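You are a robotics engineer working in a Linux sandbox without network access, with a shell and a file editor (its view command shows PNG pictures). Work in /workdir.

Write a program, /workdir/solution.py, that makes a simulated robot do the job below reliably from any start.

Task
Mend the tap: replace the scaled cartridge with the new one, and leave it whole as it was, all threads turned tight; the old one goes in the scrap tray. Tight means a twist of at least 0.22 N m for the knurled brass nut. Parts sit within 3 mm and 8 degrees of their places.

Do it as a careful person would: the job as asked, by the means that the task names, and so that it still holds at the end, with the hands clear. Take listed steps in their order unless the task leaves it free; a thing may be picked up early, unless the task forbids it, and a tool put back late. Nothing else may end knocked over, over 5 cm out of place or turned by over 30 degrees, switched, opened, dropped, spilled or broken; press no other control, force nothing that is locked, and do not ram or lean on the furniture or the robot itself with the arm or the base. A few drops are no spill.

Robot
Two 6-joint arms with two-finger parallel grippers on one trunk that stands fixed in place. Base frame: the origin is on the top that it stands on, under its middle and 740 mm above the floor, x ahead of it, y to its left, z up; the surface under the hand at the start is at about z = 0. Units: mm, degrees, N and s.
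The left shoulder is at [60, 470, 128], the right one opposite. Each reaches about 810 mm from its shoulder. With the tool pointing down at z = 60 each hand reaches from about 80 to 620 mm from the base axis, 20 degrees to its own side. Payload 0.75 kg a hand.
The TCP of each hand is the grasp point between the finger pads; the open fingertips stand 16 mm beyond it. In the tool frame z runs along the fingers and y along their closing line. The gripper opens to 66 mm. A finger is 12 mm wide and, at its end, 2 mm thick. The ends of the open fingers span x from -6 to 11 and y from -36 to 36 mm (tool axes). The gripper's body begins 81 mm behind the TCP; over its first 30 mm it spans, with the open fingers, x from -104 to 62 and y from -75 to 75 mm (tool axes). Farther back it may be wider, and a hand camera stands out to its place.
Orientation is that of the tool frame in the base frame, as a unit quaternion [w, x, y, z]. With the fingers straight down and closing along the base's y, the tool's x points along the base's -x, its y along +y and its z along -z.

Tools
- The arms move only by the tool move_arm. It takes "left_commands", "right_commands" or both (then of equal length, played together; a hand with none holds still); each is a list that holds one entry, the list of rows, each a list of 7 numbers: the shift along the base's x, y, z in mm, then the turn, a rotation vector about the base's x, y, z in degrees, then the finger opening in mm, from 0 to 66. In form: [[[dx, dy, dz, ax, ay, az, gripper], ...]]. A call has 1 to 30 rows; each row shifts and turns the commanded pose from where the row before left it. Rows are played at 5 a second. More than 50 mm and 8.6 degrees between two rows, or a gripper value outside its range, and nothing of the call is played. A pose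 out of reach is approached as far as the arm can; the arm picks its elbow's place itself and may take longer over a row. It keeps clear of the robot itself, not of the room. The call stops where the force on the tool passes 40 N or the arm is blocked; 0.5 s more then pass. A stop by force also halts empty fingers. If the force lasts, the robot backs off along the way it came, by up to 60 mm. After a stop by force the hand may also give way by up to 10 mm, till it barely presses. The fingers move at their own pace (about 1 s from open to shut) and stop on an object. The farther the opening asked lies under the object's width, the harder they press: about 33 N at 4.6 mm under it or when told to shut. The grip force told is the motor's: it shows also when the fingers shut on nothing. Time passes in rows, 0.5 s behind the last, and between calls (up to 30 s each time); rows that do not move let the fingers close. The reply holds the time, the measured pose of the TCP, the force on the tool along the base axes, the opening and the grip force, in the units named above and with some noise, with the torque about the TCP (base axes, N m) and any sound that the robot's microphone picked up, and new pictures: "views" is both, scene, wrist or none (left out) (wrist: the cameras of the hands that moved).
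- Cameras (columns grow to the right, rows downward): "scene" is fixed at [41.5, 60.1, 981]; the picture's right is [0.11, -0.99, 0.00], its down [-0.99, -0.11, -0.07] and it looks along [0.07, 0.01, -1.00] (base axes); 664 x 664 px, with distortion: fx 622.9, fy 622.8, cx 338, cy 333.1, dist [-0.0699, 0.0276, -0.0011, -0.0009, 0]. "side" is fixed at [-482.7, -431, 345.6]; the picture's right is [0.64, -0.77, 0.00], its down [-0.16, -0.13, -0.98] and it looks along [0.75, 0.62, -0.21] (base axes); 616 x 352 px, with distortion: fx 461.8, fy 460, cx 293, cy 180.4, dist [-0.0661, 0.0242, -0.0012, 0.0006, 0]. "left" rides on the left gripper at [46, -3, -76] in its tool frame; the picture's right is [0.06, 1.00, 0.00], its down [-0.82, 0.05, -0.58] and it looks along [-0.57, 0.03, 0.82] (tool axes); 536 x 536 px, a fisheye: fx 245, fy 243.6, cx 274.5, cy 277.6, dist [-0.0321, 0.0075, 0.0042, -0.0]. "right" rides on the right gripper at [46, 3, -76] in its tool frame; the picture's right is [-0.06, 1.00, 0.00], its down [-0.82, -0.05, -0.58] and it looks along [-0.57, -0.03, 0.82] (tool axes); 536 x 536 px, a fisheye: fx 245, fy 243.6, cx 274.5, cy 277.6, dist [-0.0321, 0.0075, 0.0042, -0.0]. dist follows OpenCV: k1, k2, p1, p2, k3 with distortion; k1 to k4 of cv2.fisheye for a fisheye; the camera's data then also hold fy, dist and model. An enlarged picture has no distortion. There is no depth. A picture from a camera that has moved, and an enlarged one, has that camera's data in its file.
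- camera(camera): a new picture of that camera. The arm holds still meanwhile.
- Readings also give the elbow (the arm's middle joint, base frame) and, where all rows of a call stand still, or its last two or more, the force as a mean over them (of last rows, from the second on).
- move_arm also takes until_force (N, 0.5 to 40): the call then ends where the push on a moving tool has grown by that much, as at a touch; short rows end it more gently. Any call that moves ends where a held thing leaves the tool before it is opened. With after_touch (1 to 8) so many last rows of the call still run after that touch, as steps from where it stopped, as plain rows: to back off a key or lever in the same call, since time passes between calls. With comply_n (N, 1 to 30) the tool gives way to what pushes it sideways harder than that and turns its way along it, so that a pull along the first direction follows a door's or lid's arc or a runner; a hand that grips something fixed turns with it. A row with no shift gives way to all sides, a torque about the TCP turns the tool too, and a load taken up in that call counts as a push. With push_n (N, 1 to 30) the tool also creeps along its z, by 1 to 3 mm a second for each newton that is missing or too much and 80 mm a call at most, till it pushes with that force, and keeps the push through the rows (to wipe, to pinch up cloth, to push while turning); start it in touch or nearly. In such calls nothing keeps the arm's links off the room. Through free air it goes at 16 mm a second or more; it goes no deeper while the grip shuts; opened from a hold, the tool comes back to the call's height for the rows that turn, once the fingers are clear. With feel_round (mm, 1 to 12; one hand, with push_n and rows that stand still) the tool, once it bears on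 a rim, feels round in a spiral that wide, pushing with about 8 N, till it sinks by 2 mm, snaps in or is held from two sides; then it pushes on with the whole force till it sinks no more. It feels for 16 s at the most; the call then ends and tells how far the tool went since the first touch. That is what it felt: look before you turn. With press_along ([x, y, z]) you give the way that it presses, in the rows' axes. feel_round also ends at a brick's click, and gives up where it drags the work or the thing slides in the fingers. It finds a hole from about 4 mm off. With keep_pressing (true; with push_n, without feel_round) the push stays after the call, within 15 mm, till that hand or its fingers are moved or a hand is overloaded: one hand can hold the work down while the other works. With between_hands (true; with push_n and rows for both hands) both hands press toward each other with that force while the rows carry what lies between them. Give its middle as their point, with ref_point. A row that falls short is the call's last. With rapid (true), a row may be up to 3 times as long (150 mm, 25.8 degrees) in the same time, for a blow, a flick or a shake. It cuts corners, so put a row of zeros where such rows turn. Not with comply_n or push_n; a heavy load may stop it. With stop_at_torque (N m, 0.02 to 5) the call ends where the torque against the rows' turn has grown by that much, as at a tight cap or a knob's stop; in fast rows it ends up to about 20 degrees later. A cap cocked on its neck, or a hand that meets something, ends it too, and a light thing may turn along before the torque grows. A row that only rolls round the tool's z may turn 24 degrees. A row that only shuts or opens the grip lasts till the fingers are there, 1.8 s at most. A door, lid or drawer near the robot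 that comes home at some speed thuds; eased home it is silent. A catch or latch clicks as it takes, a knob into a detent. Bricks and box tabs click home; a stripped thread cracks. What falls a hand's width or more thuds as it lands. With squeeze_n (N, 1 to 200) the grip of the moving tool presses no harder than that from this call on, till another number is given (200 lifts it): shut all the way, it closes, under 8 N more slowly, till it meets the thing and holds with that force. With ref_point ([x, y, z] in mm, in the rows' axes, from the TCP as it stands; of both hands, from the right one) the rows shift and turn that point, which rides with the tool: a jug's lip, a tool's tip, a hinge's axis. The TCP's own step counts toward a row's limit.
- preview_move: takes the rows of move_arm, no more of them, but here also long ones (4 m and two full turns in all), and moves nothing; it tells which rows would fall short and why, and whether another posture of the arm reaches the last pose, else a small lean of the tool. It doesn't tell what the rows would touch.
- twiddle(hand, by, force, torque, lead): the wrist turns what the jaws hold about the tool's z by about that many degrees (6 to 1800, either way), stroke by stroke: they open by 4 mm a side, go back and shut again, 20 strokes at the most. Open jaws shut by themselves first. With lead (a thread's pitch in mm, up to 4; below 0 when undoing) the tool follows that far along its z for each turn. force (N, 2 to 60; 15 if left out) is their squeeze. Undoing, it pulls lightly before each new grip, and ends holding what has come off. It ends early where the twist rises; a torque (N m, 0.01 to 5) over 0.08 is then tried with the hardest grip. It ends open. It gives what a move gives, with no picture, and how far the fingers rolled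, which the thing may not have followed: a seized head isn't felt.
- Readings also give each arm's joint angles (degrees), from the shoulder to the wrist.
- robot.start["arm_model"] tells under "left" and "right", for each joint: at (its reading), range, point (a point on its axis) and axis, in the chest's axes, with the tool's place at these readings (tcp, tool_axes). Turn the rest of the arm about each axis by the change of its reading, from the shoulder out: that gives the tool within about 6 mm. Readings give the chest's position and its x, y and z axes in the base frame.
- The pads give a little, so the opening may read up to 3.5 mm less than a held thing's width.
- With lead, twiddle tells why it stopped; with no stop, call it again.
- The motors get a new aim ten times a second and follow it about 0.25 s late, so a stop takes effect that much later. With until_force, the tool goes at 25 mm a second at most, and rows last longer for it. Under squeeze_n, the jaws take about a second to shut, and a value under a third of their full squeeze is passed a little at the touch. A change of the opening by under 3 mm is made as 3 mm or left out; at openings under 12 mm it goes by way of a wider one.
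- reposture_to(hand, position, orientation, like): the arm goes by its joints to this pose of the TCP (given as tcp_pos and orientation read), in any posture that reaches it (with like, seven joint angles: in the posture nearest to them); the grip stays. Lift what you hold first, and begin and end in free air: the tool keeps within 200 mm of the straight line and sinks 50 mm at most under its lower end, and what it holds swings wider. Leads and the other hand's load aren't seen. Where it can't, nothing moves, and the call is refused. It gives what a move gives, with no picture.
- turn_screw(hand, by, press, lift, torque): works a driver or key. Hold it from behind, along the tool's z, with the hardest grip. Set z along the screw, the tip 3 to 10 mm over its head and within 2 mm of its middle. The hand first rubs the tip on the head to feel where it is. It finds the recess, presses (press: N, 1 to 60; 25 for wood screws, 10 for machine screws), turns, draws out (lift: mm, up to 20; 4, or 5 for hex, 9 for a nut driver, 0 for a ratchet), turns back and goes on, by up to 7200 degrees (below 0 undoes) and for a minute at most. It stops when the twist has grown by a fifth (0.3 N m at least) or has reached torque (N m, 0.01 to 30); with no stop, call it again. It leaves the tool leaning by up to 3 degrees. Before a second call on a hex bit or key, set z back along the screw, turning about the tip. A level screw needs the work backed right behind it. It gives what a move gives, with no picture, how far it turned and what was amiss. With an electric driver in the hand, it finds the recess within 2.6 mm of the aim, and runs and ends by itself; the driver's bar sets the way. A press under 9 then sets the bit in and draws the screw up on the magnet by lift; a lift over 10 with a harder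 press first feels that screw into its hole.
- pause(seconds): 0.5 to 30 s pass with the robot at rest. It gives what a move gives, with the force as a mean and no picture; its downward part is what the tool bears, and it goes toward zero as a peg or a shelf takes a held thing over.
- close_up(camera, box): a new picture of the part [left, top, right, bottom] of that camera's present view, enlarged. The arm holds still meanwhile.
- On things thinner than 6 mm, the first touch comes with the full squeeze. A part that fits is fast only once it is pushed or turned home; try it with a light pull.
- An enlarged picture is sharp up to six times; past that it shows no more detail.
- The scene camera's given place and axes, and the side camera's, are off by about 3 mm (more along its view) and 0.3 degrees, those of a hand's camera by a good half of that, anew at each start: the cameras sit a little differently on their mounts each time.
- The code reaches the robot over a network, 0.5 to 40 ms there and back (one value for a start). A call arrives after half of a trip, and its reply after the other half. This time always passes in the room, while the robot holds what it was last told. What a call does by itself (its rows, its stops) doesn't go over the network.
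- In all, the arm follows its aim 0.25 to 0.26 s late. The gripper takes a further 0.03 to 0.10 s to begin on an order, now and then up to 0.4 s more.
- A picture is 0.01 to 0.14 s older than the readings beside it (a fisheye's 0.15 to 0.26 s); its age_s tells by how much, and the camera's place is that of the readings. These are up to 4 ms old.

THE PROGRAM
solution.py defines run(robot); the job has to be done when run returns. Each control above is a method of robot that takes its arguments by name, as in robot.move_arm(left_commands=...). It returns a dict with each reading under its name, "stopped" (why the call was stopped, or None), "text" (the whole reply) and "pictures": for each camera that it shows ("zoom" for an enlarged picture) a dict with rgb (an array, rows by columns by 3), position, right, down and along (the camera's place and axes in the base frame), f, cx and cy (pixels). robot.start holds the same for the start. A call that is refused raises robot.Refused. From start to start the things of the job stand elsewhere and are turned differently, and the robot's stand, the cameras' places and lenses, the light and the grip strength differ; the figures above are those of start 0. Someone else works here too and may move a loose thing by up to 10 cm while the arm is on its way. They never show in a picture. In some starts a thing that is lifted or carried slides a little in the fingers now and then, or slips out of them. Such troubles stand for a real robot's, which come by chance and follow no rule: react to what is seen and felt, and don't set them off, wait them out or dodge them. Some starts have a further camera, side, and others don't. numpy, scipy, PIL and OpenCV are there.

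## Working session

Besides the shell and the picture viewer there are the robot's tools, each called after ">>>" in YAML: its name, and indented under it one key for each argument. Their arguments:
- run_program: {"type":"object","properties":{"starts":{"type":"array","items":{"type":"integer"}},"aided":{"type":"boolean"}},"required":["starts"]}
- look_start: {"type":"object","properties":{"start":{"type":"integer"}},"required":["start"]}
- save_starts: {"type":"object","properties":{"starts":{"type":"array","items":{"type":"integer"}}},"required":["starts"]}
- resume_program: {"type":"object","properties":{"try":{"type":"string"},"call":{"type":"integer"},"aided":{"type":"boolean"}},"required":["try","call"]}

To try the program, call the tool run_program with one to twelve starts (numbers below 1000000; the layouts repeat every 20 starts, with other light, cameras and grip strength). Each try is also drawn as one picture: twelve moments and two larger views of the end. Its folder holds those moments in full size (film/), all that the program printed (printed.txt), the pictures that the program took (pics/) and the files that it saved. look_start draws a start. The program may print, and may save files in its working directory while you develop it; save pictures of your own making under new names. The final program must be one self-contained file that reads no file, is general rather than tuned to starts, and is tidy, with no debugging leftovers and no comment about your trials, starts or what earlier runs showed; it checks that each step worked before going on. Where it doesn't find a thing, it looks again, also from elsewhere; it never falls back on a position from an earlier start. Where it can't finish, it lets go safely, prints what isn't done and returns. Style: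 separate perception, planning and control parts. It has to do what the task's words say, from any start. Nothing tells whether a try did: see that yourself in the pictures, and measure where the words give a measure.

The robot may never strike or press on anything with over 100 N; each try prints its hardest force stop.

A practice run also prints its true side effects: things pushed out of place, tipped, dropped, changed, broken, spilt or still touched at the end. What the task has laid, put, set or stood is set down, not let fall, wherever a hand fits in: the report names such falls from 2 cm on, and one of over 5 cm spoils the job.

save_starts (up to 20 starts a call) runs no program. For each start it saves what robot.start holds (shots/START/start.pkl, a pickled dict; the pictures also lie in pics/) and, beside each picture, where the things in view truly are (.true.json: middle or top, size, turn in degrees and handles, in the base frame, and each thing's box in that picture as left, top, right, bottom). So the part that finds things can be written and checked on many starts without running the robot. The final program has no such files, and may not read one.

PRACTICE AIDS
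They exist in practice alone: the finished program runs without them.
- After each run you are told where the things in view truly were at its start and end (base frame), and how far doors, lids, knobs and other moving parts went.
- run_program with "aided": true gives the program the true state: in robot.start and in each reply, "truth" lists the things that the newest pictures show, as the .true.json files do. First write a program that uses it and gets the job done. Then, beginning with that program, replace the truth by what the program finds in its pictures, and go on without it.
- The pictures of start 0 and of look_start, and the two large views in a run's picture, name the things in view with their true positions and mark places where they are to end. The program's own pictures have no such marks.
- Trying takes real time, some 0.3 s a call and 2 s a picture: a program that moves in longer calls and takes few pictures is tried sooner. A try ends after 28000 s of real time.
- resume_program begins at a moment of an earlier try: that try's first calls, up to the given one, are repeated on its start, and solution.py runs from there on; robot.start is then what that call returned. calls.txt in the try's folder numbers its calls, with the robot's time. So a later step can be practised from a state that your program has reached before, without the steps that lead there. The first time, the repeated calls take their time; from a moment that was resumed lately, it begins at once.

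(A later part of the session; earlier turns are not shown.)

```bash
cd /workdir; cat src/e1_arm.py src/e2_bench.py src/f1_hand.py
```

```text
# ======================================================================================
# Planning: the arms
# ======================================================================================

def read_tool(reply, side):
    tool = pose(reply[f"{side}_tcp_pos"])
    tool[:3, :3] = Rotation.from_quat(np.roll(reply[f"{side}_orientation"], -1)).as_matrix()
    return tool


class Arm:
    """The kinematics of one arm, and what has been learnt about the errors of its readings."""

    def __init__(self, start, side):
        model = start["arm_model"][side]
        chest = np.array(start["chest position"])
        self.moving = [i for i, (low, high) in enumerate(model["range"]) if high > low]
        self.rest, self.points, axes = (np.array(model[key], float)[self.moving]
                                        for key in ("at", "point", "axis"))
        self.points += chest
        self.axes = unit(axes)
        self.tool = frame(np.array(model["tcp"]) + chest, model["tool_axes"])
        self.shoulder, elbow, wrist = self.points[[1, 2, 4]]
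        self.span = np.linalg.norm(elbow - self.shoulder) + np.linalg.norm(wrist - elbow)
        self.hand_length = np.linalg.norm(self.tool[:3, 3] - wrist)
        self.offsets = np.zeros(6)  # true joint angles less their readings
        self.given_mount = inverse(read_tool(start, side)) @ View(start["pictures"][side]).pose
        self.mount = self.finger_mount = self.given_mount  # the camera in the tool frame
        self.sightings = []  # joint readings, the tap in the camera's frame, and its weights

    def forward(self, joints, with_jacobian=False):
        chain, axes, points = np.eye(4), [], []
        for axis, point, angle in zip(self.axes, self.points, joints - self.rest):
            axes.append(chain[:3, :3] @ axis)
            points.append(carry(chain, point))
            link = pose(turn=axis * angle)
            link[:3, 3] = point - link[:3, :3] @ point
            chain = chain @ link
        tool = chain @ self.tool
        if not with_jacobian:
            return tool
        return tool, np.c_[np.radians(np.cross(axes, tool[:3, 3] - np.array(points))), axes].T

    def solve(self, target, joints):
        """The joint angles nearest to `joints` that bring the tool to `target`."""
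        joints = np.array(joints, float)
        for _ in range(25):
            tool, jacobian = self.forward(joints, with_jacobian=True)
            change = np.linalg.solve(jacobian.T @ jacobian + 1e-4 * np.eye(6),
                                     jacobian.T @ step_between(tool, target))
            largest = np.abs(change).max()
            joints += change * 15 / max(largest, 15)
            if largest < 1e-3:
                break
        return joints

    def bearing(self, xy):
        away = np.asarray(xy, float)[..., :2] - self.shoulder[:2]
        return np.degrees(np.arctan2(away[..., 1], away[..., 0]))

    def twist(self, xy, yaw):
        """How far the wrist is rolled from the middle of its range at this place and yaw."""
        return wrap(yaw - self.bearing(xy))

    def ceiling(self, xy):
        """The greatest height that the downward tool reaches in comfort over these places."""
        radius = np.linalg.norm(np.asarray(xy, float)[..., :2] - self.shoulder[:2], axis=-1)
        rise = np.sqrt(np.maximum((self.span - 18) ** 2 - radius ** 2, 0))
        height = self.shoulder[2] + rise - self.hand_length
        return np.where((radius > 190) & (rise > 0), np.minimum(height, 340), -np.inf)

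    def calibrate(self, view, seen, tap, deviations):
        """Add a sighting of the tap, and fit the joints' offsets and the camera's mount to all.

        `tap` is where the tap is thought to be, to within `deviations` of x, y and yaw. The
        place that fits best is returned.
        """
        joints = view.joints
        error = np.linalg.inv(seen.information + 1e-6 * np.eye(6)) + spread(*[0.3] * 3, *[0.1] * 3)
        weights = np.linalg.inv(np.linalg.cholesky(error))
        self.sightings.append((joints, inverse(seen.pose) @ view.pose, weights))
        scale = np.r_[[2.5] * 6, 0.5, 0.4, 0.5, 0.2, 0.2, 0.2, deviations]

        def unpack(values):
            offsets, mount, (x, y, yaw) = np.split(values * scale, [6, 12])
            return offsets, self.finger_mount @ from_six(mount), tap @ upright(x, y, 0, yaw)

        def misses(values):
            offsets, mount, place = unpack(values)
            return np.concatenate([values] + [
                weight @ six(into_tap @ inverse(self.forward(read + offsets) @ mount) @ place)
                for read, into_tap, weight in self.sightings])

        self.offsets, self.mount, place = unpack(least_squares(misses, np.zeros(15)).x)
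        return place


# ======================================================================================
# Planning: the bench
# ======================================================================================

MARGINS = (22, 14, 8, 3)  # room to keep at the sides: the first of these that can be had
HEADROOM = 16
NECK_TOP, STEM_TOP = 80, 134
TAP_CEILING, TABLE_CEILING = 190, 150  # a hand works at a place if it can rise so high there


def underside(part, held):
    """Points under a part, in the frame of the tool that holds it at the pose `held`."""
    points = [circle(8) * block.radius + [0, y, 0] for block in part.blocks
              for y in np.arange(block.near, block.far + 1, 18)]
    return carry(held, np.vstack([*points, np.zeros(3)]))


def firmly_held(part, held):
    """Whether a part lies near enough to the middle of the fingers, and in line with them."""
    x, _, z = carry(held, [0, 0, part.grip])
    return abs(x) < 7 and abs(z) < 8 and tilt_of(DOWN @ held) < 10


class Bench:
    """Where the things are, and where there is room between them."""

    def __init__(self):
        self.places = {TRUNK: TRUNK_PLACE}
        self.fitted = set()  # the parts that are on the tap
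        self.scene = None

    def seat(self, part, rise=0.0):
        return self.places[TAP] @ upright(z=part.seat + rise)

    def fit(self, part):
        self.fitted.add(part)
        self.places[part] = self.seat(part)

    def take(self, part):
        self.fitted.discard(part)
        self.places.pop(part, None)

    def move_tap(self, place):
        change = place @ inverse(self.places[TAP])
        for thing in self.fitted | {TAP}:
            self.places[thing] = change @ self.places[thing]

    def on_tap(self, but=None):
        """The shapes of the parts on the tap, with their poses."""
        return [(part.shape, self.places[part]) for part in self.fitted - {but}]

    def hiders(self, part):
        """What may hide a part that is on the tap or over it."""
        return [(BOARD, self.places[TAP]), *self.on_tap(but=part)]

    def at_tap(self, place, within=25):
        return distance(place, self.places[TAP]) < within

    def in_tray(self, place):
        x, y, _ = carry(inverse(self.places[TRAY]), place[:3, 3])
        return abs(x) < 68 and abs(y) < 48

    def hover(self, part, yaw):
        """The pose from which a hand looks down on a part."""
        place = self.places[part]
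        top = max(place[2, 3] + part.height, STEM_TOP if part in self.fitted else 0)
        return upright(*place[:2, 3], top + 34, yaw) @ DOWN

    def heights(self, xy, margin, ignore=()):
        """How high things stand within `margin` of these points."""
        heights = np.zeros(xy.shape[:-1])
        for thing, place in self.places.items():
            if thing not in ignore:
                x, y = np.moveaxis((xy - place[:2, 3]) @ levelled(place)[:2, :2], -1, 0)
                for block in thing.blocks:
                    top = place[2, 3] + block.top
                    heights = np.maximum(heights, top * (block.distance(x, y) < margin))
        return heights

    def floor(self, xy, yaw, points, margin, ignore=()):
        """The lowest height of the TCP at which these points of the tool are over everything."""
        heading = np.exp(1j * np.radians(yaw))[..., None] * (-points[:, 0] + 1j * points[:, 1])
        plan = np.asarray(xy)[..., None, :2] + np.stack([heading.real, heading.imag], axis=-1)
        return (self.heights(plan, margin, ignore) + points[:, 2]).max(axis=-1)

    def room(self, xy, z, yaws, ignore, points=gripper_underside(OPEN)):
        """For each yaw, the widest of the margins that these points of a tool have here."""
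        yaws = np.asarray(yaws, float)
        return np.max([margin * (self.floor(xy, yaws, points, margin, ignore) <= z)
                       for margin in MARGINS], axis=0)

    def merit(self, arm, xy, z, yaws, ignore, twist=0.0):
        """How good each yaw is for work at this place: room first, then a wrist near `twist`."""
        twists = arm.twist(xy, np.asarray(yaws, float))
        merit = 10 * self.room(xy, z, yaws, ignore) - 0.3 * np.abs(twists - twist)
        return np.where(np.abs(twists) < 155, merit, -np.inf)

    def best_yaw(self, arm, xy, z, ignore=(), twist=0.0, load=None):
        """The best yaw for work at this place; `load` are points under a part in the fingers."""
        yaws = np.arange(-180, 180, 10.0)
        merit = self.merit(arm, xy, z, yaws, ignore, twist)
        if load is not None:
            merit += 10 * self.room(xy, load[:, 2].max(), yaws, ignore, load)
        return yaws[merit.argmax()]

    def merit_at_tap(self, arm, part, yaws, twist=0.0):
        return self.merit(arm, self.places[TAP][:2, 3], part.seat + part.grip, yaws,
                          {TAP, part} | self.fitted, twist)

    def grip_yaw(self, arm, part, for_tap):
        """The best yaw for taking a part, and for bringing it to the tap if that is to follow."""
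        place = self.places[part]
        turns = np.array(part.grip_yaws or range(-180, 180, 10), float)
        yaws = yaw_of(place) + turns
        if part in self.fitted:
            return yaws[self.merit_at_tap(arm, part, yaws).argmax()]
        merit = self.merit(arm, place[:2, 3], part.grip, yaws, {part})
        if for_tap and part.grip_yaws:
            merit += self.merit_at_tap(arm, part, yaw_of(self.places[TAP]) + turns)
        return yaws[merit.argmax()]

    def lookouts(self, arm):
        """Poses from which a hand's camera surveys its side of the bench."""
        side = np.sign(arm.shoulder[1])
        for x, y, yaw in ((170, 170, -60), (270, 90, -90), (110, 130, -120), (230, 260, 20)):
            xy = (x, side * y)
            yield upright(*xy, min(arm.ceiling(xy), 270), side * yaw) @ DOWN

    def tap_lookouts(self, arm):
        """Poses from which a hand's camera sees the tap: from before it, then from over it."""
        tap = self.places[TAP][:2, 3]
        toward = unit(arm.shoulder[:2] - tap)
        views = [(130, 250, 0), (190, 190, 0)]
        if arm.ceiling(tap) >= TAP_CEILING:
            views += [(10, 196, 70), (10, 196, -70)]
        for away, z, twist in views:
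            xy = tap + min(away, np.linalg.norm(arm.shoulder[:2] - tap) - 230) * toward
            z = min(z, arm.ceiling(xy))
            yield upright(*xy, z, self.best_yaw(arm, xy, z, self.fitted, twist=twist)) @ DOWN

    def stroke(self, arm):
        """The yaws, in rising order, between which the wrist is to turn the nut."""
        middle = arm.bearing(self.places[TAP][:2, 3])
        options = [(middle + shift - half, middle + shift + half)
                   for half in (90, 60, 40) for shift in range(-60, 61, 15)]
        return max(options, key=lambda ends: 0.6 * (ends[1] - ends[0])
                   + self.merit_at_tap(arm, NUT, np.linspace(*ends, 13)).min())

    def free_spot(self, arms, part, near):
        """A place near `near` where the part can stand and all these arms can take it.

        The middle of the bench, which both arms reach, is kept for handing things over.
        """
        spots = level_grid((200, 0), 420, 20, 0).reshape(-1, 3)[:, :2]
        for arm in arms:
            spots = spots[(spots[:, 0] > 30) & (arm.ceiling(spots) > TABLE_CEILING + 5)
                          & (np.linalg.norm(spots - arm.shoulder[:2], axis=1) > 250)]
        gap = np.max([gap * (self.heights(spots, gap + part.radius, {part}) == 0)
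                      for gap in range(0, 65, 5)], axis=0)
        spots, gap = spots[gap >= 15], gap[gap >= 15]
        if not len(spots):
            raise GiveUp(f"there is no free place for the {part.name}")
        around = spots[:, None] + np.vstack([circle(12) * 20, circle(12) * 45])[:, :2]
        bare = self.scene.sample(self.scene.share("table"), np.insert(around, 2, 0, axis=-1))
        cost = np.linalg.norm(spots - near[:2], axis=1) - 4 * gap - 150 * bare.mean(axis=1)
        if len(arms) == 1:
            cost += 400 * (spots[:, 1] * np.sign(arms[0].shoulder[1]) < 90)
        best = np.argsort(cost)[:120]
        room = self.room(spots[best, None], part.grip, range(0, 360, 45), {part})
        return spots[best[np.argmin(cost[best] - 6 * room.mean(axis=1) - 20 * room.max(axis=1))]]

    def route(self, arm, start, goal, points, least=0.0):
        """Poses, a row apart, that take the downward tool from start to goal over everything.

        `points` are those of the tool and its load; the way across is at least `least` high.
        """
        ends = np.array([start[:2, 3], goal[:2, 3]])
        first, last = (arm.bearing(end[:2, 3]) + arm.twist(end[:2, 3], yaw_of(end))
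                       for end in (start, goal))
        vias = level_grid(ends.mean(axis=0), 240, 40, 0).reshape(-1, 3)[:, :2]
        vias = vias[np.isfinite(arm.ceiling(vias))]
        vias = vias[np.argsort(np.linalg.norm(vias[:, None] - ends, axis=2).sum(axis=1))][:70]
        corners = [(*ends.mean(axis=0), (first + last) / 2)]
        corners += [(*via, yaw) for via in vias for yaw in (first, last)]
        for margin in MARGINS:
            for corner in corners:
                plan = in_rows([(*ends[0], first), corner, (*ends[1], last)], (12, 12, 6))
                floor = self.floor(plan[:, :2], plan[:, 2], points, margin) + HEADROOM
                ceiling = arm.ceiling(plan[:, :2]) + 12
                if np.all(floor <= np.maximum(ceiling, min(start[2, 3], goal[2, 3]))):
                    z = arch(np.maximum(floor, least), start[2, 3], goal[2, 3])
                    z = np.minimum(z, np.maximum(ceiling, floor))
                    way = np.vstack([(*ends[0], first, start[2, 3]), np.c_[plan, z],
                                     (*ends[1], last, goal[2, 3])])
                    return [upright(x, y, z, yaw) @ DOWN
                            for x, y, yaw, z in in_rows(way, (26, 26, 7.5, 22))[1:]]
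        raise Mishap("there is no way to that place")


def in_rows(corners, limits):
    """Evenly spaced points along a line with corners, no step longer than the limits."""
    corners = np.array(corners, float)
    run = np.r_[0, np.cumsum(np.linalg.norm(np.diff(corners, axis=0) / limits, axis=1) + 1e-9)]
    marks = np.linspace(0, run[-1], int(run[-1]) + 2)
    return np.stack([np.interp(marks, run, column) for column in corners.T], axis=1)


def arch(floor, first, last):
    """The lowest heights over `floor`, from `first` to `last`, that rise once and sink once."""
    padded = np.r_[floor[0], floor, floor[-1]]
    floor = np.max([padded[:-2], floor, padded[2:], np.full_like(floor, min(first, last))], axis=0)
    return np.minimum(np.maximum.accumulate(floor), np.maximum.accumulate(floor[::-1])[::-1])


# ======================================================================================
# Control
# ======================================================================================

# How far each joint hangs beyond its command, and how far it trails it either way by friction.
SAG = np.array([0, 0.8, 0.55, 0, 0.1, 0])
DEAD_BAND = np.array([0.24, 0.58, 0.37, 0.08, 0.04, 0.24])


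def pushing(force):
    """The options of a move during which the hand pushes straight down."""
    return {"push_n": force, "press_along": [0, 0, -1]}


class Hand:
    """Moves one hand and takes its pictures. Poses are true ones, as far as they are known."""

    def __init__(self, robot, side):
        self.robot, self.side = robot, side
        self.arm = Arm(robot.start, side)
        self.lens = View(robot.start["pictures"][side])
        self.table_colour = None
        self.slack = np.zeros(6)  # by how much the command leads each joint
        self.width = OPEN  # the opening that is asked for
        self.load, self.held = None, None  # the part in the fingers and its pose in the tool frame
        self.snapped = False  # whether a part has been heard to snap home
        self.note(robot.start)

    def note(self, reply):
        tool = read_tool(reply, self.side)
        angles = np.array(reply[f"{self.side}_joint angles"])[self.arm.moving]
        self.joints = self.arm.solve(tool, angles)
        self.pose = self.arm.forward(self.joints + self.arm.offsets)
        self.opening = reply[f"{self.side}_opening"]
        self.torque = reply[f"{self.side}_wrist_torque"] @ tool[:3, 2]
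        self.reply = reply
        self.snapped |= "snap" in str(reply.get("heard"))

    def command(self, joints):
        """The commanded pose at which the arm has these joint angles."""
        return self.arm.forward(joints + self.slack - SAG)

    @property
    def roll_axis(self):
        return self.command(self.joints)[:3, 2]

    @property
    def load_pose(self):
        return self.pose @ self.held

    @property
    def underside(self):
        points = gripper_underside(self.opening)
        return np.vstack([points, underside(self.load, self.held)]) if self.load else points

    # Pictures

    def look(self, point=None, half=125):
        """A picture from this hand: the whole view, or the part of it round a point enlarged."""
        if point is None:
            picture = self.robot.camera(camera=self.side)["pictures"][self.side]
        else:
            middle = self.lens.pixels(carry(inverse(self.pose @ self.arm.mount), point))
            corner = np.clip(middle - half, 0, self.lens.size - 2 * half - 1).astype(int)
            frame_box = [*corner.tolist(), *(corner + 2 * half).tolist()]
            picture = self.robot.close_up(camera=self.side, box=frame_box)["pictures"]["zoom"]
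        view = View(picture)
        view.joints = self.arm.solve(view.pose @ inverse(self.arm.given_mount), self.joints)
        view.table_colour = self.table_colour
        self.joints = view.joints
        self.place(view)
        for edges, within in finger_wedges(self.opening):
            edges, within = (carry(inverse(self.arm.mount), points) for points in (edges, within))
            normals = np.cross(edges[:, 0], edges[:, 1])
            view.blind.append(normals * np.sign(normals @ within)[:, None])
        return view

    def measure_mount(self):
        """Find where the camera sits on the hand from where it sees the open fingers."""
        view = self.look(self.pose[:3, 3])
        view.pose, view.blind = self.arm.given_mount, []
        seen = match(view, FINGERS, np.eye(4), spread(2, 2, 3, 0.15, 0.15, 0.15))
        if seen.support > 0.7:
            self.arm.mount = self.arm.finger_mount = inverse(seen.pose) @ view.pose

    def place(self, view):
        """Give the hand and its latest view the poses that the present calibration tells."""
        self.pose = self.arm.forward(view.joints + self.arm.offsets)
        view.pose = self.pose @ self.arm.mount

    # Moves by position

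    def send(self, steps, **options):
        """Have one call play these steps of shift and turn; tell whether it was stopped."""
        before = self.joints
        rows = [[*map(float, step), self.width] for step in steps]
        self.note(self.robot.move_arm(**{f"{self.side}_commands": [rows]}, **options))
        moved = self.joints - before
        self.slack = np.where(np.abs(moved) > 0.2, np.sign(moved) * DEAD_BAND, self.slack)
        return bool(self.reply["stopped"])

    def play(self, steps, **options):
        """Play any number of steps, of any length."""
        rows = []
        for step in steps:
            pieces = int(max(np.linalg.norm(step[:3]) / 48, np.linalg.norm(step[3:]) / 8.4)) + 1
            rows += [step / pieces] * pieces
        for first in range(0, len(rows), 30):
            if self.send(rows[first:first + 30], **options):
                raise Mishap(f"the {self.side} arm stopped: {self.reply['stopped']}")

    def follow(self, poses):
        """Go through these poses, leading each joint by the play that it has to take up."""
        arm, joints = self.arm, self.joints
        commands = [self.command(joints)]
        for target in poses:
            ahead = arm.solve(target, joints + arm.offsets) - arm.offsets
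            self.slack = np.clip(self.slack + 4 * (ahead - joints), -DEAD_BAND, DEAD_BAND)
            commands.append(self.command(ahead))
            joints = ahead
        lead = joints + self.slack
        self.play([*map(step_between, commands, commands[1:]), STILL, STILL])
        self.slack = np.clip(lead - self.joints, -DEAD_BAND, DEAD_BAND)

    def glide(self, target, pace=15.0):
        """Go straight to a pose near by, at most `pace` mm to a row."""
        start = self.pose
        step = step_between(start, target)
        rows = int(max(np.linalg.norm(step[:3]) / pace, np.linalg.norm(step[3:]) / 7)) + 1
        self.follow([stepped(start, step * (row + 1) / rows) for row in range(rows)])

    def rise(self, height, pace=15.0):
        self.glide(upright(z=height) @ self.pose, pace)

    def settle(self, target, within=1.0, lever=0.0, within_height=2.0, sink=np.inf):
        """Correct the pose until the point `lever` beyond the TCP is this near to its aim.

        With `sink` the hand comes down by so much at a time. That leaves the joints bearing
        downward, so that the hand does not swerve when it goes on by feel.
        """
        tip = upright(z=lever)
        for attempt in range(12):
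            miss = step_between(self.pose @ tip, target @ tip)
            ease = 1 + 0.05 * attempt
            turned = np.linalg.norm(miss[3:]) > 0.7 * ease
            if (not turned and np.linalg.norm(miss[:2]) < within * ease
                    and abs(miss[2]) < within_height * ease):
                return
            miss[3:] *= turned
            miss[2] = max(miss[2], -sink)
            self.glide(stepped(self.pose @ tip, 0.92 * miss) @ inverse(tip))

    def set_fingers(self, width):
        self.width = float(min(width, OPEN))
        self.play([STILL] * 2)

    # Moves by feel

    def press(self, force, rows=5):
        """Creep down, by 2 mm a second for each newton short of this force."""
        self.play([STILL] * rows, **pushing(force))

    def touch_down(self):
        """Lower the hand gently until it comes no farther."""
        for count in range(12):
            height = self.pose[2, 3]
            self.press(3, rows=8)
            if count and height - self.pose[2, 3] < 3:
                return
        raise Mishap("nothing is felt under the hand")

    def stir(self, radius=3.5, swing=0.0):
        """Push lightly while going round in a spiral, and swinging about the fingers' axis."""
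        row = np.arange(30)
        reach = np.minimum(radius * row / 20, radius) * (row < 29)
        path = np.zeros((30, 6))
        path[:, 0], path[:, 1] = reach * np.cos(row * np.pi / 4), reach * np.sin(row * np.pi / 4)
        path[:, 3:] = np.outer(swing * row / 29 * np.sin(row * 2 * np.pi / 14.5), self.roll_axis)
        self.play(np.diff(path, axis=0), **pushing(2))

    def roll(self, angle, pace=22.0, **options):
        """Turn clockwise, as seen from the wrist, about the fingers' axis; tell how far it went."""
        before = self.joints[5]
        rows = int(abs(angle) / pace) + 1
        self.send([np.r_[0, 0, 0, self.roll_axis * angle / rows]] * rows, **options)
        return abs(self.joints[5] - before)
```

```bash
cd /workdir; cat src/f2_crew.py src/g1_scout.py
```

```text
class Crew:
    """The two hands, of which only one is out over the bench at a time."""

    def __init__(self, robot, bench):
        self.bench = bench
        self.hands = [Hand(robot, side) for side in ("left", "right")]
        self.busy = None

    @staticmethod
    def home(hand):
        return upright(*hand.arm.shoulder[:2] + [210, 0], 320) @ DOWN

    def use(self, hand):
        """Make room for this hand by sending the other one home."""
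        if self.busy not in (None, hand):
            self.travel(self.busy, self.home(self.busy), least=200)
        self.busy = hand

    def travel(self, hand, goal, least=0.0):
        self.use(hand)
        hand.follow(self.bench.route(hand.arm, hand.pose, goal, hand.underside, least))

    def nearest(self, place):
        """The hand that has the most height to spare at a place; the left one if both have."""
        return max(self.hands, key=lambda hand: hand.arm.ceiling(place[:2, 3])
                   + 20 * (hand.side == "left"))

    def able(self, *places):
        """The hands that can work at all these places, the one that is out already first."""
        def reaches(hand, place):
            need = TAP_CEILING if self.bench.at_tap(place) else TABLE_CEILING
            ceiling = hand.arm.ceiling(place[:2, 3])
            return ceiling >= need or (hand is self.nearest(place) and ceiling >= need - 70)

        hands = [hand for hand in self.hands if all(reaches(hand, place) for place in places)]
        return sorted(hands, key=lambda hand: hand is not self.busy)


# ======================================================================================
# The job: looking for things
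# ======================================================================================

FOUND, AGREED = 0.45, 0.55  # the least score of a search and the least support of a match


class Scout:
    """Takes the cameras to the things and keeps the bench's record of them up to date."""

    def __init__(self, robot, bench, crew):
        self.robot, self.bench, self.crew = robot, bench, crew
        self.tap_deviations = (7, 7, 5)  # how well the tap's x, y and yaw are known

    # Rough places, by colour

    def look_at_scene(self):
        view = View(self.robot.camera(camera="scene")["pictures"]["scene"])
        first = self.bench.scene
        view.table_colour = first.table_colour if first else table_colour(view)
        return view

    def spot(self, view, thing, centre=(180, 0), reach=420):
        """Search a view for a thing that stands on the table: its place, or None."""
        bench = self.bench
        beneath = {thing, TRAY if thing is OLD_CARTRIDGE else None} | bench.fitted
        score, place = search(view, thing, np.array(centre), reach,
                              allowed=lambda xy: bench.heights(xy, 5, beneath) == 0)
        return place if score > FOUND else None

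    def hunt(self, thing):
        """Look for a thing with the hands' cameras, from one place after another."""
        for hand in sorted(self.crew.hands, key=lambda hand: hand is not self.crew.busy):
            for goal in self.bench.lookouts(hand.arm):
                self.crew.travel(hand, goal, least=goal[2, 3])
                place = self.spot(hand.look(), thing)
                if place is not None:
                    return place
        raise GiveUp(f"the {thing.name} is nowhere to be seen")

    def find_again(self, hand, thing, near):
        """Look for a thing that is not where it was: round about, from above, then everywhere."""
        goal = upright(*near[:2], min(hand.arm.ceiling(near), 190), yaw_of(hand.pose)) @ DOWN
        self.crew.travel(hand, goal, least=goal[2, 3])
        place = self.spot(hand.look(), thing, near[:2], 150)
        if place is None:
            self.crew.use(None)
            place = self.spot(self.look_at_scene(), thing, near[:2], 300)
        self.bench.places[thing] = self.hunt(thing) if place is None else place

    def refresh(self):
        """See from above whether the tray or the new cartridge has been moved."""
        view, places = self.look_at_scene(), self.bench.places
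        for thing in (TRAY, NEW_CARTRIDGE):
            if thing in places and thing not in self.bench.fitted:
                place = self.spot(view, thing, places[thing][:2, 3], 130)
                if place is not None and distance(place, places[thing]) > 25:
                    places[thing] = place

    def survey(self):
        bench, crew = self.bench, self.crew
        for hand in crew.hands:
            hand.glide(crew.home(hand), pace=30)
            hand.table_colour = table_colour(hand.look())
        bench.scene = self.look_at_scene()
        for thing in (LEAFLET, TAP, TRAY, NEW_CARTRIDGE):
            region = ((480, 150), 330) if thing is LEAFLET else ()
            place = self.spot(bench.scene, thing, *region)
            if place is not None:
                bench.places[thing] = place
        if TAP not in bench.places:
            self.tap_deviations = (25, 25, 10)
        for thing in (TAP, TRAY, NEW_CARTRIDGE):
            if thing not in bench.places:
                bench.places[thing] = self.hunt(thing)
        for part in (*COVERS, OLD_CARTRIDGE):
            bench.fit(part)
        self.calibrate(crew.nearest(bench.places[TAP]))

    # The errors of the arms

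    def calibrate(self, hand):
        """Learn the errors of an arm's readings by looking at the tap from several places."""
        bench, arm = self.bench, hand.arm
        expected = bench.places[TAP]
        hand.width = OPEN
        for goal in bench.tap_lookouts(arm):
            self.crew.travel(hand, goal, least=goal[2, 3])
            if arm.mount is arm.given_mount:
                hand.measure_mount()
            guess = bench.places[TAP]
            if not arm.sightings:
                score, guess = search(hand.look(), TAP, guess[:2, 3], 80)
                if score < FOUND:
                    continue
            view = hand.look(guess[:3, 3] + [0, 0, 50])
            if not arm.sightings:
                guess = match(view, BOARD, guess, spread(3, 3, 10, 3, 3, 4), bench.on_tap()).pose
            self.sight_tap(hand, view, guess, spread(3, 3, 3, 0.7, 0.7, 1), expected)
        if not arm.sightings:
            raise Mishap("the tap cannot be made out")
        self.tap_deviations = (0.01, 0.01, 0.01)

    def sight_tap(self, hand, view, guess, covariance, expected):
        bench = self.bench
        hiders = bench.on_tap() + ([(hand.load.shape, hand.load_pose)] if hand.load else [])
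        seen = match(view, tap_shape(bench.fitted), guess, covariance, hiders)
        if seen.support > AGREED:
            bench.move_tap(hand.arm.calibrate(view, seen, expected, self.tap_deviations))
            hand.place(view)

    # Exact poses, by edges

    def see_on_tap(self, hand, part):
        """Measure where a part sits on the tap, with the hand over it; tell whether it is there."""
        bench = self.bench
        view = hand.look(carry(bench.seat(part), [0, 0, part.height / 2]))
        seen = match(view, part.shape, bench.places.get(part, bench.seat(part)),
                     spread(1.5, 1.5, 2, 0.3, 0.3, 2), bench.hiders(part))
        if seen.support < AGREED:
            guesses = [bench.seat(part, rise) for rise in np.arange(0, part.entry + 4, 5)]
            seen = best_match(view, part.shape, guesses, spread(2, 2, 3, 3, 3, 5), bench.hiders(part))
        if seen.support > AGREED:
            bench.fitted.add(part)
            bench.places[part] = levelled(seen.pose)
        return seen.support > AGREED

    def see_on_table(self, hand, part):
        """Measure where a part stands, with the hand over its last known place."""
        known = self.bench.places[part]
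        view = hand.look(carry(known, [0, 0, part.height / 2]))
        guess = search(view, part, known[:2, 3], 25, floor=known[2, 3])[1]
        if part is not LEVER:
            guess = upright(*guess[:3, 3], yaw_of(known))
        turns = (0, 30, -30) if part in CARTRIDGES else (0,)
        seen = best_match(view, part.shape, [guess @ upright(yaw=turn) for turn in turns],
                          spread(2, 2, 3, 0.5, 0.5, 7))
        if seen.support < AGREED:
            self.find_again(hand, part, known[:2, 3])
            raise Mishap(f"the {part.name} is not where it was")
        self.bench.places[part] = levelled(seen.pose)
        return view

    def read_lug(self, hand):
        """Find how the new cartridge is turned, looking from several sides if need be."""
        bench, part = self.bench, NEW_CARTRIDGE
        for twist in (0, 110, -110, 50, -50):
            xy = bench.places[part][:2, 3]
            yaw = bench.best_yaw(hand.arm, xy, part.height + 34, {part}, twist=twist)
            self.crew.travel(hand, bench.hover(part, yaw), least=120)
            place = find_lug(self.see_on_table(hand, part), bench.places[part])
            if place is not None:
                bench.places[part] = place
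                return
        raise Mishap("the lug of the new cartridge does not show")

    def see_load(self, hand):
        """Measure how the part lies in the fingers; the view, or None if it is not made out."""
        part, hiders = hand.load, self.bench.hiders(hand.load)
        view = hand.look(carry(hand.load_pose, [0, 0, part.height / 2]))
        # The part may shift along the pads and swing about the line between them.
        into_part = np.transpose([six(inverse(hand.held) @ from_six(step / 100) @ hand.held) * 100
                                  for step in np.eye(6)])
        covariance = into_part @ spread(2.5, 1, 3, 1, 4, 2) @ into_part.T
        seen = match(view, part.shape, hand.load_pose, covariance, hiders)
        if seen.support < AGREED + 0.1:
            guesses = [hand.pose @ pose((x, 0, z), (0, swing, 0)) @ hand.held
                       for z in (0, 7, 14) for x in (0, -7, 7) for swing in (0, -15, 15)]
            seen = best_match(view, part.shape, guesses, covariance, hiders)
        if seen.support < AGREED:
            return None
        hand.held = inverse(hand.pose) @ seen.pose
        return view

    def find_lost(self, hand, part):
        """Look for a part that has left the fingers: on the tap, then on the table."""
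        bench, near = self.bench, hand.pose[:2, 3]
        bench.take(part)
        if bench.at_tap(hand.pose, within=50):
            above = upright(*bench.places[TAP][:2, 3], 190, yaw_of(hand.pose)) @ DOWN
            self.crew.travel(hand, above, least=190)
            if self.see_on_tap(hand, part):
                return
        self.find_again(hand, part, near)
```

```bash
cd /workdir; cat src/g2_job.py; cat dev/dbg.py dev/drop.py build.py
```

```text
# ======================================================================================
# The job: handling things
# ======================================================================================

ATTEMPTS = 8
PITCH = 1.33  # of the nut's thread
TIGHT = 0.45  # N m as read, which takes in the friction of the wrist
TRAY_FLOOR = 4


class Mender:
    def __init__(self, robot):
        self.bench = Bench()
        self.crew = Crew(robot, self.bench)
        self.scout = Scout(robot, self.bench, self.crew)

    def steps(self):
        yield "find the things", self.scout.survey
        for part in COVERS:
            yield f"take off the {part.name}", partial(self.take_off, part)
        yield "put the scaled cartridge into the scrap tray", self.scrap
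        for part in (NEW_CARTRIDGE, *COVERS[::-1]):
            yield f"fit the {part.name}", partial(self.put_on, part)
        yield "move the hands clear", partial(self.crew.use, None)

    def attempt(self, step):
        """Do a step; after a mishap, put things in order and do it again."""
        for count in range(ATTEMPTS):
            try:
                if count:
                    self.recover()
                return step()
            except Mishap as mishap:
                print(f"  {mishap}")
        raise GiveUp("it went wrong again and again")

    def empty_hand(self):
        """Get the hand that is out empty and clear; tell which part has to be looked for."""
        hand, bench = self.crew.busy, self.bench
        if hand is None:
            return None
        part = hand.load
        if part and hand.opening > 4:
            if part not in bench.places:
                if bench.at_tap(hand.pose):
                    self.lift(hand, STEM_TOP)
                self.park(hand, hand.pose[:2, 3])
                return None
            hand.touch_down()
        self.release(hand)
        hand.rise(max(min(hand.arm.ceiling(hand.pose[:2, 3]), 190) - hand.pose[2, 3], 0))
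        return part

    def recover(self):
        part = self.empty_hand()
        if part:
            self.scout.find_lost(self.crew.busy, part)

    # Picking up and setting down

    def pick(self, hand, part, for_tap=False):
        """Take a part from the tap or from the table, and lift it clear."""
        bench, scout = self.bench, self.scout
        if not hand.arm.sightings:
            scout.calibrate(hand)
        fitted = part in bench.fitted
        screwed = fitted and part is NUT
        hand.width = min(part.width + 24, OPEN)
        if part is NEW_CARTRIDGE and for_tap and not fitted:
            scout.read_lug(hand)
        yaw = bench.stroke(hand.arm)[0] if screwed else bench.grip_yaw(hand.arm, part, for_tap)
        self.crew.travel(hand, bench.hover(part, yaw), least=120)
        if not fitted:
            scout.see_on_table(hand, part)
        elif not scout.see_on_tap(hand, part):
            raise Mishap(f"the {part.name} does not show on the tap")
        place = bench.places[part]
        if fitted and abs(place[2, 3] - part.seat) < 2.5:
            place[2, 3] = part.seat
        if part.grip_yaws:
            yaw += wrap(yaw_of(place) - yaw, 90)
        goal = upright(*place[:2, 3], place[2, 3] + part.grip, yaw) @ DOWN
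        hand.settle(bench.hover(part, yaw), within=2.5)
        hand.glide(upright(z=3) @ goal, pace=10)
        hand.settle(goal, within=1.2, within_height=1.0)
        hand.load, hand.held = part, inverse(goal) @ place
        self.take_hold(hand)
        if screwed:
            self.unscrew(hand)
        if fitted and part is RING:
            self.leave_cartridge(hand)
        self.lift(hand, (NECK_TOP if part in CARTRIDGES else STEM_TOP) if fitted else 0)
        self.check_hold(hand)
        bench.take(part)

    def leave_cartridge(self, hand):
        """Raise the ring a little and make sure that the cartridge under it does not follow."""
        bench = self.bench
        hand.rise(8, pace=4)
        bench.places[RING] = hand.load_pose
        for part in bench.fitted.intersection(CARTRIDGES):
            if self.scout.see_on_tap(hand, part) and bench.places[part][2, 3] > part.seat + 4:
                bench.fit(part)
                raise Mishap("the fingers have caught the cartridge as well as the ring")

    @staticmethod
    def lift(hand, over):
        """Raise the hand until its load is clear of this height."""
        height = max(over + 14 + hand.held[2, 3], hand.pose[2, 3])
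        hand.glide(upright(*hand.pose[:2, 3], height, yaw_of(hand.pose)) @ DOWN, pace=8)

    def take_hold(self, hand):
        hand.set_fingers(SHUT)
        self.check_hold(hand)

    @staticmethod
    def check_hold(hand):
        if abs(hand.opening - hand.load.width) > 3:
            raise Mishap(f"the {hand.load.name} is not between the fingers as it should be")

    @staticmethod
    def release(hand):
        hand.play([np.array([0, 0, 2.5, 0, 0, 0])])
        hand.set_fingers(hand.opening + 20)
        hand.load = None

    def set_down(self, hand, xy, floor=0.0):
        """Stand the part that the hand holds at this place."""
        bench, part = self.bench, hand.load
        self.scout.see_load(hand)
        hand.glide(upright(*xy, floor + 12, yaw_of(hand.load_pose)) @ inverse(hand.held), pace=10)
        hand.touch_down()
        place = upright(*hand.load_pose[:2, 3], floor, yaw_of(hand.load_pose))
        self.release(hand)
        bench.places[part] = place
        hand.glide(bench.hover(part, yaw_of(hand.pose)))
        self.scout.see_on_table(hand, part)

    def park(self, hand, near, others=()):
        """Stand the hand's load at a free place that the other hands given reach as well."""
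        bench, part = self.bench, hand.load
        self.scout.refresh()
        xy = bench.free_spot([each.arm for each in (hand, *others)], part, near)
        twist = hand.arm.twist(hand.pose[:2, 3], yaw_of(hand.pose))
        yaw = bench.best_yaw(hand.arm, xy, part.grip, twist=twist, load=underside(part, hand.held))
        self.crew.travel(hand, upright(*xy, hand.held[2, 3] + 24, yaw) @ DOWN)
        self.set_down(hand, xy)

    def fetch(self, part, goal, for_tap=False):
        """Get a part into a hand that reaches the goal, by way of the table if need be."""
        crew, places = self.crew, self.bench.places
        takers, givers = crew.able(goal), crew.able(places[part])
        if not (takers and givers):
            raise GiveUp(f"the {part.name} or the place for it is out of reach")
        if not crew.able(places[part], goal):
            between = (places[part][:2, 3] + goal[:2, 3]) / 2
            self.pick(givers[0], part)
            self.park(givers[0], between, takers[:1])
        hand = next(iter(crew.able(places[part], goal)), takers[0])
        self.pick(hand, part, for_tap)
        return hand

    # The nut

    def regrip(self, hand, yaw):
        """Open the fingers round the nut, turn the wrist to this yaw and take hold again."""
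        hand.set_fingers(OPEN)
        arm, xy = hand.arm, hand.pose[:2, 3]
        hand.roll(arm.twist(xy, yaw_of(hand.pose)) - arm.twist(xy, yaw))
        middle = self.bench.seat(NUT, NUT.proud / 2 + NUT.grip)[:3, 3]
        hand.settle(upright(*middle, yaw) @ DOWN, within=1.3)
        self.take_hold(hand)

    def turn_nut(self, hand, angle, **options):
        turned = hand.roll(angle, **options)
        self.check_hold(hand)
        return turned

    def unscrew(self, hand):
        low, high = self.bench.stroke(hand.arm)
        loose = self.bench.places[NUT][2, 3] > NUT.seat + NUT.proud - 1.5
        to_go = 0 if loose else 360 * NUT.proud / PITCH + 90
        for stroke in range(20):
            height = hand.pose[2, 3]
            if stroke or not loose:
                to_go -= self.turn_nut(hand, -np.clip(to_go + 10, 70, high - low))
            if to_go <= 0:
                hand.rise(10, pace=4)
                if hand.pose[2, 3] - height > 6:
                    return
                hand.play([np.array([0, 0, -10, 0, 0, 0])])
            self.regrip(hand, low)
        raise Mishap("the nut does not come off")

    def screw(self, hand):
        low, high = self.bench.stroke(hand.arm)
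        self.turn_nut(hand, min(high - low, 150), pace=15, **pushing(3))
        self.bench.fit(NUT)
        for _ in range(24):
            self.regrip(hand, high)
            self.turn_nut(hand, high - low, pace=10, stop_at_torque=0.15)
            if hand.reply["stopped"]:
                self.regrip(hand, high)
                for _ in range(20):
                    hand.play([np.r_[0, 0, 0, 3 * hand.roll_axis], STILL, STILL])
                    if -hand.torque > TIGHT:
                        return
        raise Mishap("the nut does not come tight")

    # The steps

    def take_off(self, part):
        if part in self.bench.fitted:
            tap = self.bench.places[TAP]
            hand = self.crew.nearest(tap)
            self.pick(hand, part)
            self.park(hand, tap[:2, 3])

    def scrap(self):
        bench, part = self.bench, OLD_CARTRIDGE
        if bench.in_tray(bench.places[part]):
            return
        self.scout.refresh()
        hand = self.fetch(part, bench.places[TRAY])
        for _ in range(4):
            known = bench.places[TRAY]
            yaw = bench.best_yaw(hand.arm, known[:2, 3], part.grip, {TRAY})
            self.crew.travel(hand, upright(*known[:2, 3], part.grip + 55, yaw) @ DOWN)
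            place = self.scout.spot(hand.look(), TRAY, known[:2, 3], 130)
            if place is None:
                raise Mishap("the scrap tray is not where it was")
            bench.places[TRAY] = place
            if distance(place, known) < 15:
                self.set_down(hand, place[:2, 3], TRAY_FLOOR)
                break
        if part not in bench.places or not bench.in_tray(bench.places[part]):
            raise Mishap("the scaled cartridge is not in the scrap tray")

    def line_up(self, hand):
        """Bring the hand's load upright over its seat, just short of where it may touch."""
        bench, part = self.bench, hand.load
        tap = bench.places[TAP]
        if part.grip_yaws:
            yaw = yaw_of(tap) - yaw_of(hand.load_pose) + yaw_of(hand.pose)
        elif part is NUT:
            yaw = bench.stroke(hand.arm)[1]
        else:
            yaws = np.arange(-180, 180, 10.0)
            yaw = yaws[bench.merit_at_tap(hand.arm, part, yaws).argmax()]
        over = NECK_TOP if part in CARTRIDGES else STEM_TOP
        self.crew.travel(hand, upright(*tap[:2, 3], over + 18 + part.grip, yaw) @ DOWN)
        view = self.scout.see_load(hand)
        if view is None or not firmly_held(part, hand.held):
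            raise Mishap(f"the {part.name} has shifted in the fingers")
        self.scout.sight_tap(hand, view, tap, spread(1, 1, 1.5, 0.3, 0.3, 0.5), tap)
        turn = 0 if part.grip_yaws else yaw_of(hand.load_pose) - yaw_of(tap)
        goal = bench.seat(part) @ upright(yaw=turn) @ inverse(hand.held)
        hand.settle(upright(z=over + 14 - part.seat) @ goal, within=1.5, lever=part.grip)
        if over > part.seat + part.entry:
            hand.glide(upright(z=part.entry + 13) @ goal, pace=6)
        hand.settle(upright(z=part.entry + 3) @ goal, within=0.8, lever=part.grip, sink=3.5)

    def feel_in(self, hand):
        """Lower the load onto the tap, working it in where it catches; tell whether it is in."""
        part = hand.load
        depth = part.seat + part.proud + 3
        for count in range(5):
            if count:
                hand.stir(swing=8 if part.grip_yaws and count > 1 else 0)
            hand.touch_down()
            if count and hand.load_pose[2, 3] > depth:
                self.scout.see_load(hand)
            if hand.load_pose[2, 3] < depth:
                return True
            if tilt_of(hand.load_pose) > 5:
                break
        return False

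    def insert(self, hand):
        for _ in range(3):
            self.line_up(hand)
            hand.snapped = False
            if self.feel_in(hand):
                return
            self.lift(hand, NECK_TOP if hand.load in CARTRIDGES else STEM_TOP)
        raise Mishap(f"the {hand.load.name} does not go in")

    @staticmethod
    def snap_home(hand):
        for force in (8, 14, 19, 24, 29, 30):
            if not hand.snapped:
                hand.press(force)
        hand.press(1)
        if not hand.snapped:
            raise Mishap(f"the {hand.load.name} does not snap home")

    def put_on(self, part):
        bench = self.bench
        hand = self.fetch(part, bench.places[TAP], for_tap=True)
        self.insert(hand)
        if part is NUT:
            self.screw(hand)
        elif part.proud:
            self.snap_home(hand)
        self.release(hand)
        bench.fit(part)
        hand.glide(bench.hover(part, yaw_of(hand.pose)))
        if not self.scout.see_on_tap(hand, part) or bench.places[part][2, 3] > part.seat + 2.8:
            raise Mishap(f"the {part.name} does not sit as it should")
        bench.fit(part)


def run(robot):
    mender = Mender(robot)
    steps = list(mender.steps())
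    for index, (name, step) in enumerate(steps):
        print(name)
        try:
            mender.attempt(step)
        except (GiveUp, robot.Refused) as reason:
            print(f"Stopped: {reason}. Not done: {'; '.join(name for name, _ in steps[index:])}.")
            with suppress(Mishap, GiveUp, robot.Refused):
                mender.empty_hand()
                mender.crew.use(None)
            return
    print("The tap is mended.")
import pickle as _pk, os as _os, time as _time, sys as _sys
np.set_printoptions(precision=1,suppress=True,linewidth=170)
_N={}; _LOG=[]; _ST={'robot':None,'truth':None,'t':0,'calls':0,'n':0}
for _k,_v in list(globals().items()):
    if isinstance(_v,Part): _N[id(_v.shape)]=_v.name
    elif isinstance(_v,Shape): _N[id(_v)]=_k
def _overlay(view,shape,placed,hid,txt):
    im=(255*(view.rgb[...,::-1]/255.)**.8).astype(np.uint8).copy()
    if shape is not None and placed is not None:
        tc=inverse(view.pose)@placed; P=shape.outline(inverse(tc)[:3,3],[(o,inverse(w)@placed) for o,w in hid])[0]; L=carry(tc,P); L=L[view.shows(L)]
        for u in view.pixels(L): cv2.circle(im,tuple(np.round(u*8).astype(int).tolist()),9,(255,0,255),-1,cv2.LINE_AA,3)
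    elif placed is not None:
        u=view.pixels(carry(inverse(view.pose),placed[:3,3])); cv2.circle(im,tuple(np.clip(u,-999,999).astype(int).tolist()),8,(255,0,255),1)
    cv2.putText(im,txt,(4,40),0,.7,(0,255,255),2); _os.makedirs('dbg',exist_ok=True); cv2.imwrite(f"dbg/{_ST['n']:03d}.jpg",im); _ST['n']+=1
def _vd(view): return dict(rgb=cv2.imencode('.png',view.rgb)[1],**{k:v for k,v in view.__dict__.items() if k not in('rgb','smooth','chroma','shares')})
def _tr(name):
    key={'new cartridge':'cartridge','scaled cartridge':'scaled','dome cover':'dome'}.get(name,name)
    for t in _ST['truth'] or []:
        if 'centre' in t and (t['name']==key if key=='cartridge' else key in t['name'] and key!='tap'): return f" true {t['centre'][:2]} z{t['foot_top_z'][0]} y{t['yaw']} t{t['tilt']}"
    return ''
def _p(M): return f"{M[:3,3]} y{yaw_of(M):.1f} t{tilt_of(M):.1f}"
_match=match
def match(view,shape,guess,cov,hiders=()):
    m=_match(view,shape,guess,cov,hiders); name=_N.get(id(shape),'tap')
    print(f"   #{_ST['n']} t{_ST['t']:.0f} match {name} s{m.support:.2f} {_p(m.pose)} d{six(inverse(guess)@m.pose)}{_tr(name)}")
    _LOG.append(dict(n=_ST['n'],kind='match',name=name,view=_vd(view),guess=guess,cov=cov,pose=m.pose,support=m.support,hiders=[(_N.get(id(s)),p) for s,p in hiders],truth=_ST['truth'],by=_sys._getframe(1).f_code.co_name))
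    _overlay(view,shape,m.pose,hiders,f"{name} {m.support:.2f}"); return m
_search=search
def search(view,thing,centre,reach,*a,**k):
    s,p=_search(view,thing,centre,reach,*a,**k)
    print(f"   #{_ST['n']} t{_ST['t']:.0f} search {thing.name} ({view.lens},{reach}) s{s:.2f} {p is not None and _p(p)}{_tr(thing.name)}")
    _LOG.append(dict(n=_ST['n'],kind='search',name=thing.name,view=_vd(view),centre=centre,reach=reach,pose=p,score=s,truth=_ST['truth']))
    _overlay(view,None,p,(),f"{thing.name} {s:.2f}"); return s,p
_lug=find_lug
def find_lug(view,placed):
    r=_lug(view,placed); print(f"   lug {r is not None and yaw_of(r):.0f}{_tr('new cartridge')}"); return r
_cal=Arm.calibrate
def _calibrate(self,view,seen,tap,dev):
    p=_cal(self,view,seen,tap,dev); r,into,w=self.sightings[-1]
    res=[carry(into@inverse(self.forward(r+self.offsets)@self.mount)@p,[0,0,110])-[0,0,110] for r,into,w in self.sightings]
    print('   cal',self.offsets,six(inverse(self.given_mount)@self.finger_mount)[:3],six(inverse(self.finger_mount)@self.mount)[:3],_p(p),'res',res[-1],f'{np.abs(res).max():.1f}'); return p
Arm.calibrate=_calibrate
def _wrap(cls,name):
    f=getattr(cls,name)
    def g(self,*a,**k):
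        c=_ST['calls']
        try: return f(self,*a,**k)
        finally:
            ex=f" under {(self.pose@self.held)[:3,3]}" if self.load else ''
            if name=='settle': ex=f" miss {step_between(self.pose,a[0])}"
            print(f"    c{_ST['calls']} {name}{[round(float(x),1) for x in a if np.isscalar(x)] or ''} x{_ST['calls']-c} {self.pose[:3,3]} y{yaw_of(self.pose):.0f} o{self.opening} M{-self.torque:.2f}{ex}")
    setattr(cls,name,g)
for _n in('settle','touch_down','stir','roll','set_fingers'): _wrap(Hand,_n)
def _pack(rep):
    rep=dict(rep); rep['pictures']={k:{**p,'rgb':cv2.imencode('.png',p['rgb'])[1]} for k,p in (rep.get('pictures') or {}).items()}; return rep
def _unpack(rep):
    rep=dict(rep); rep['pictures']={k:{**p,'rgb':cv2.imdecode(p['rgb'],1)} for k,p in rep['pictures'].items()}; return rep
_REC=[]
class _Robot:
    def __init__(s,r):
        s.r=r; s.start=r.start; s.Refused=r.Refused; s.old=[]; s.f=open('trace.txt','w',buffering=1)
        if _RESUME:
            s.old=_pk.load(open(_RESUME[0],'rb'))[:_RESUME[1]+1]; s.start=_unpack(s.old[0][1])
            if s.old[-1][0]=='move_arm': s.old[-1]=('move_arm',_pack({**s.old[-1][1],**r.start,'pictures':{}}))
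        _REC.append(('start',_pack(s.start)))
    def __getattr__(s,n):
        def f(**k):
            _ST['calls']+=1; c=_ST['calls']
            if c<len(s.old):
                assert s.old[c][0]==n,(c,n,s.old[c][0]); rep=_unpack(s.old[c][1])
            else: rep=getattr(s.r,n)(**k)
            _REC.append((n,_pack(rep))); _ST['t']=rep.get('time',_ST['t'])
            if rep.get('pictures'): _ST['truth']=rep.get('truth')
            o={a:b for a,b in k.items() if 'commands' not in a}
            for h in('left','right'):
                if h+'_commands' in k:
                    R=np.array(k[h+'_commands'][0]); print(f"c{c} t{_ST['t']} {h[0]} n{len(R)} {R.sum(0)[:6]} w{R[-1,6]:.0f} {o or ''} -> {np.array(rep[h+'_tcp_pos'])} F{np.array(rep[h+'_wrist_force'])} Mz{rep[h+'_wrist_torque'][2]} o{rep[h+'_opening']} {rep.get('stopped') or ''} {rep.get('heard') or ''}",file=s.f)
            if rep.get('stopped') or rep.get('heard'): print(f"    c{c} t{_ST['t']} !! {rep.get('stopped')} / {rep.get('heard')}",o)
            return rep
        return f
_run=run
def run(robot):
    out=_sys.stdout; _sys.stdout=open('log.txt','w',buffering=1)
    try: _run(_Robot(robot))
    except Exception:
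        import traceback; traceback.print_exc(file=_sys.stdout)
    finally:
        _sys.stdout=out; _pk.dump(_LOG,open('log.pkl','wb')); _pk.dump(_REC,open('replies.pkl','wb'))
        L=open('log.txt').read().splitlines(); S=[l for l in L if not l.startswith('   ') and (l.startswith(' ') or not l.startswith(('take','fit','put','find','move')))]
        print('\n'.join(S[-12:]))

# forced drops (practice only): _DROP[part] = list of sideways distances at which it is let go
_DROP={}; _FROM={}
_send=Hand.send
def _dropping_send(self,steps,**options):
    part=self.load
    if not part or self.width>0 or options or not _DROP.get(part):
        _FROM.pop(self.side,None) if not part else None
        return _send(self,steps,**options)
    origin=_FROM.setdefault(self.side,self.pose[:3,3].copy())
    path=self.pose[:3,3]+np.cumsum(np.array(steps)[:,:3],axis=0)
    far=np.flatnonzero((np.linalg.norm(path[:,:2]-origin[:2],axis=1)>_DROP[part][0])&(path[:,2]>origin[2]-60)&(len(steps)>5))
    if not len(far): return _send(self,steps,**options)
    k=int(far[0]); _DROP[part].pop(0); _FROM.pop(self.side)
    rows=[[*map(float,s),0.0 if i<k else min(part.width+14,66.)] for i,s in enumerate(steps[:k+3])]
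    self.robot.move_arm(**{f"{self.side}_commands":[rows]})
    _send(self,[STILL]*3); print(f"    c{_ST['calls']} !! forced drop of {part.name}: the held thing left the tool")
    self.reply={**self.reply,'stopped':'forced: the held thing left the tool'}
    return True
Hand.send=_dropping_send
def _rng(robot): return np.random.default_rng(int(robot.start['pictures']['scene']['rgb'].astype(int).sum()))
import sys,glob
s=''.join(open(f).read() for f in sorted(glob.glob('/workdir/src/*.py'))).rstrip('\n')+'\n'
open('/workdir/dev/sol.py','w').write(s)
a=sys.argv[1:]
if a:
    res=(glob.glob(f'/workdir/runs/{a[1]}*')[0]+'/replies.pkl',int(a[2])) if len(a)>2 else None
    s+=f'\n\n_RESUME={res!r}\n'+''.join(open(f'/workdir/dev/{t}.py').read() for t in a[0].split('+'))
open('/workdir/solution.py','w').write(s)
```

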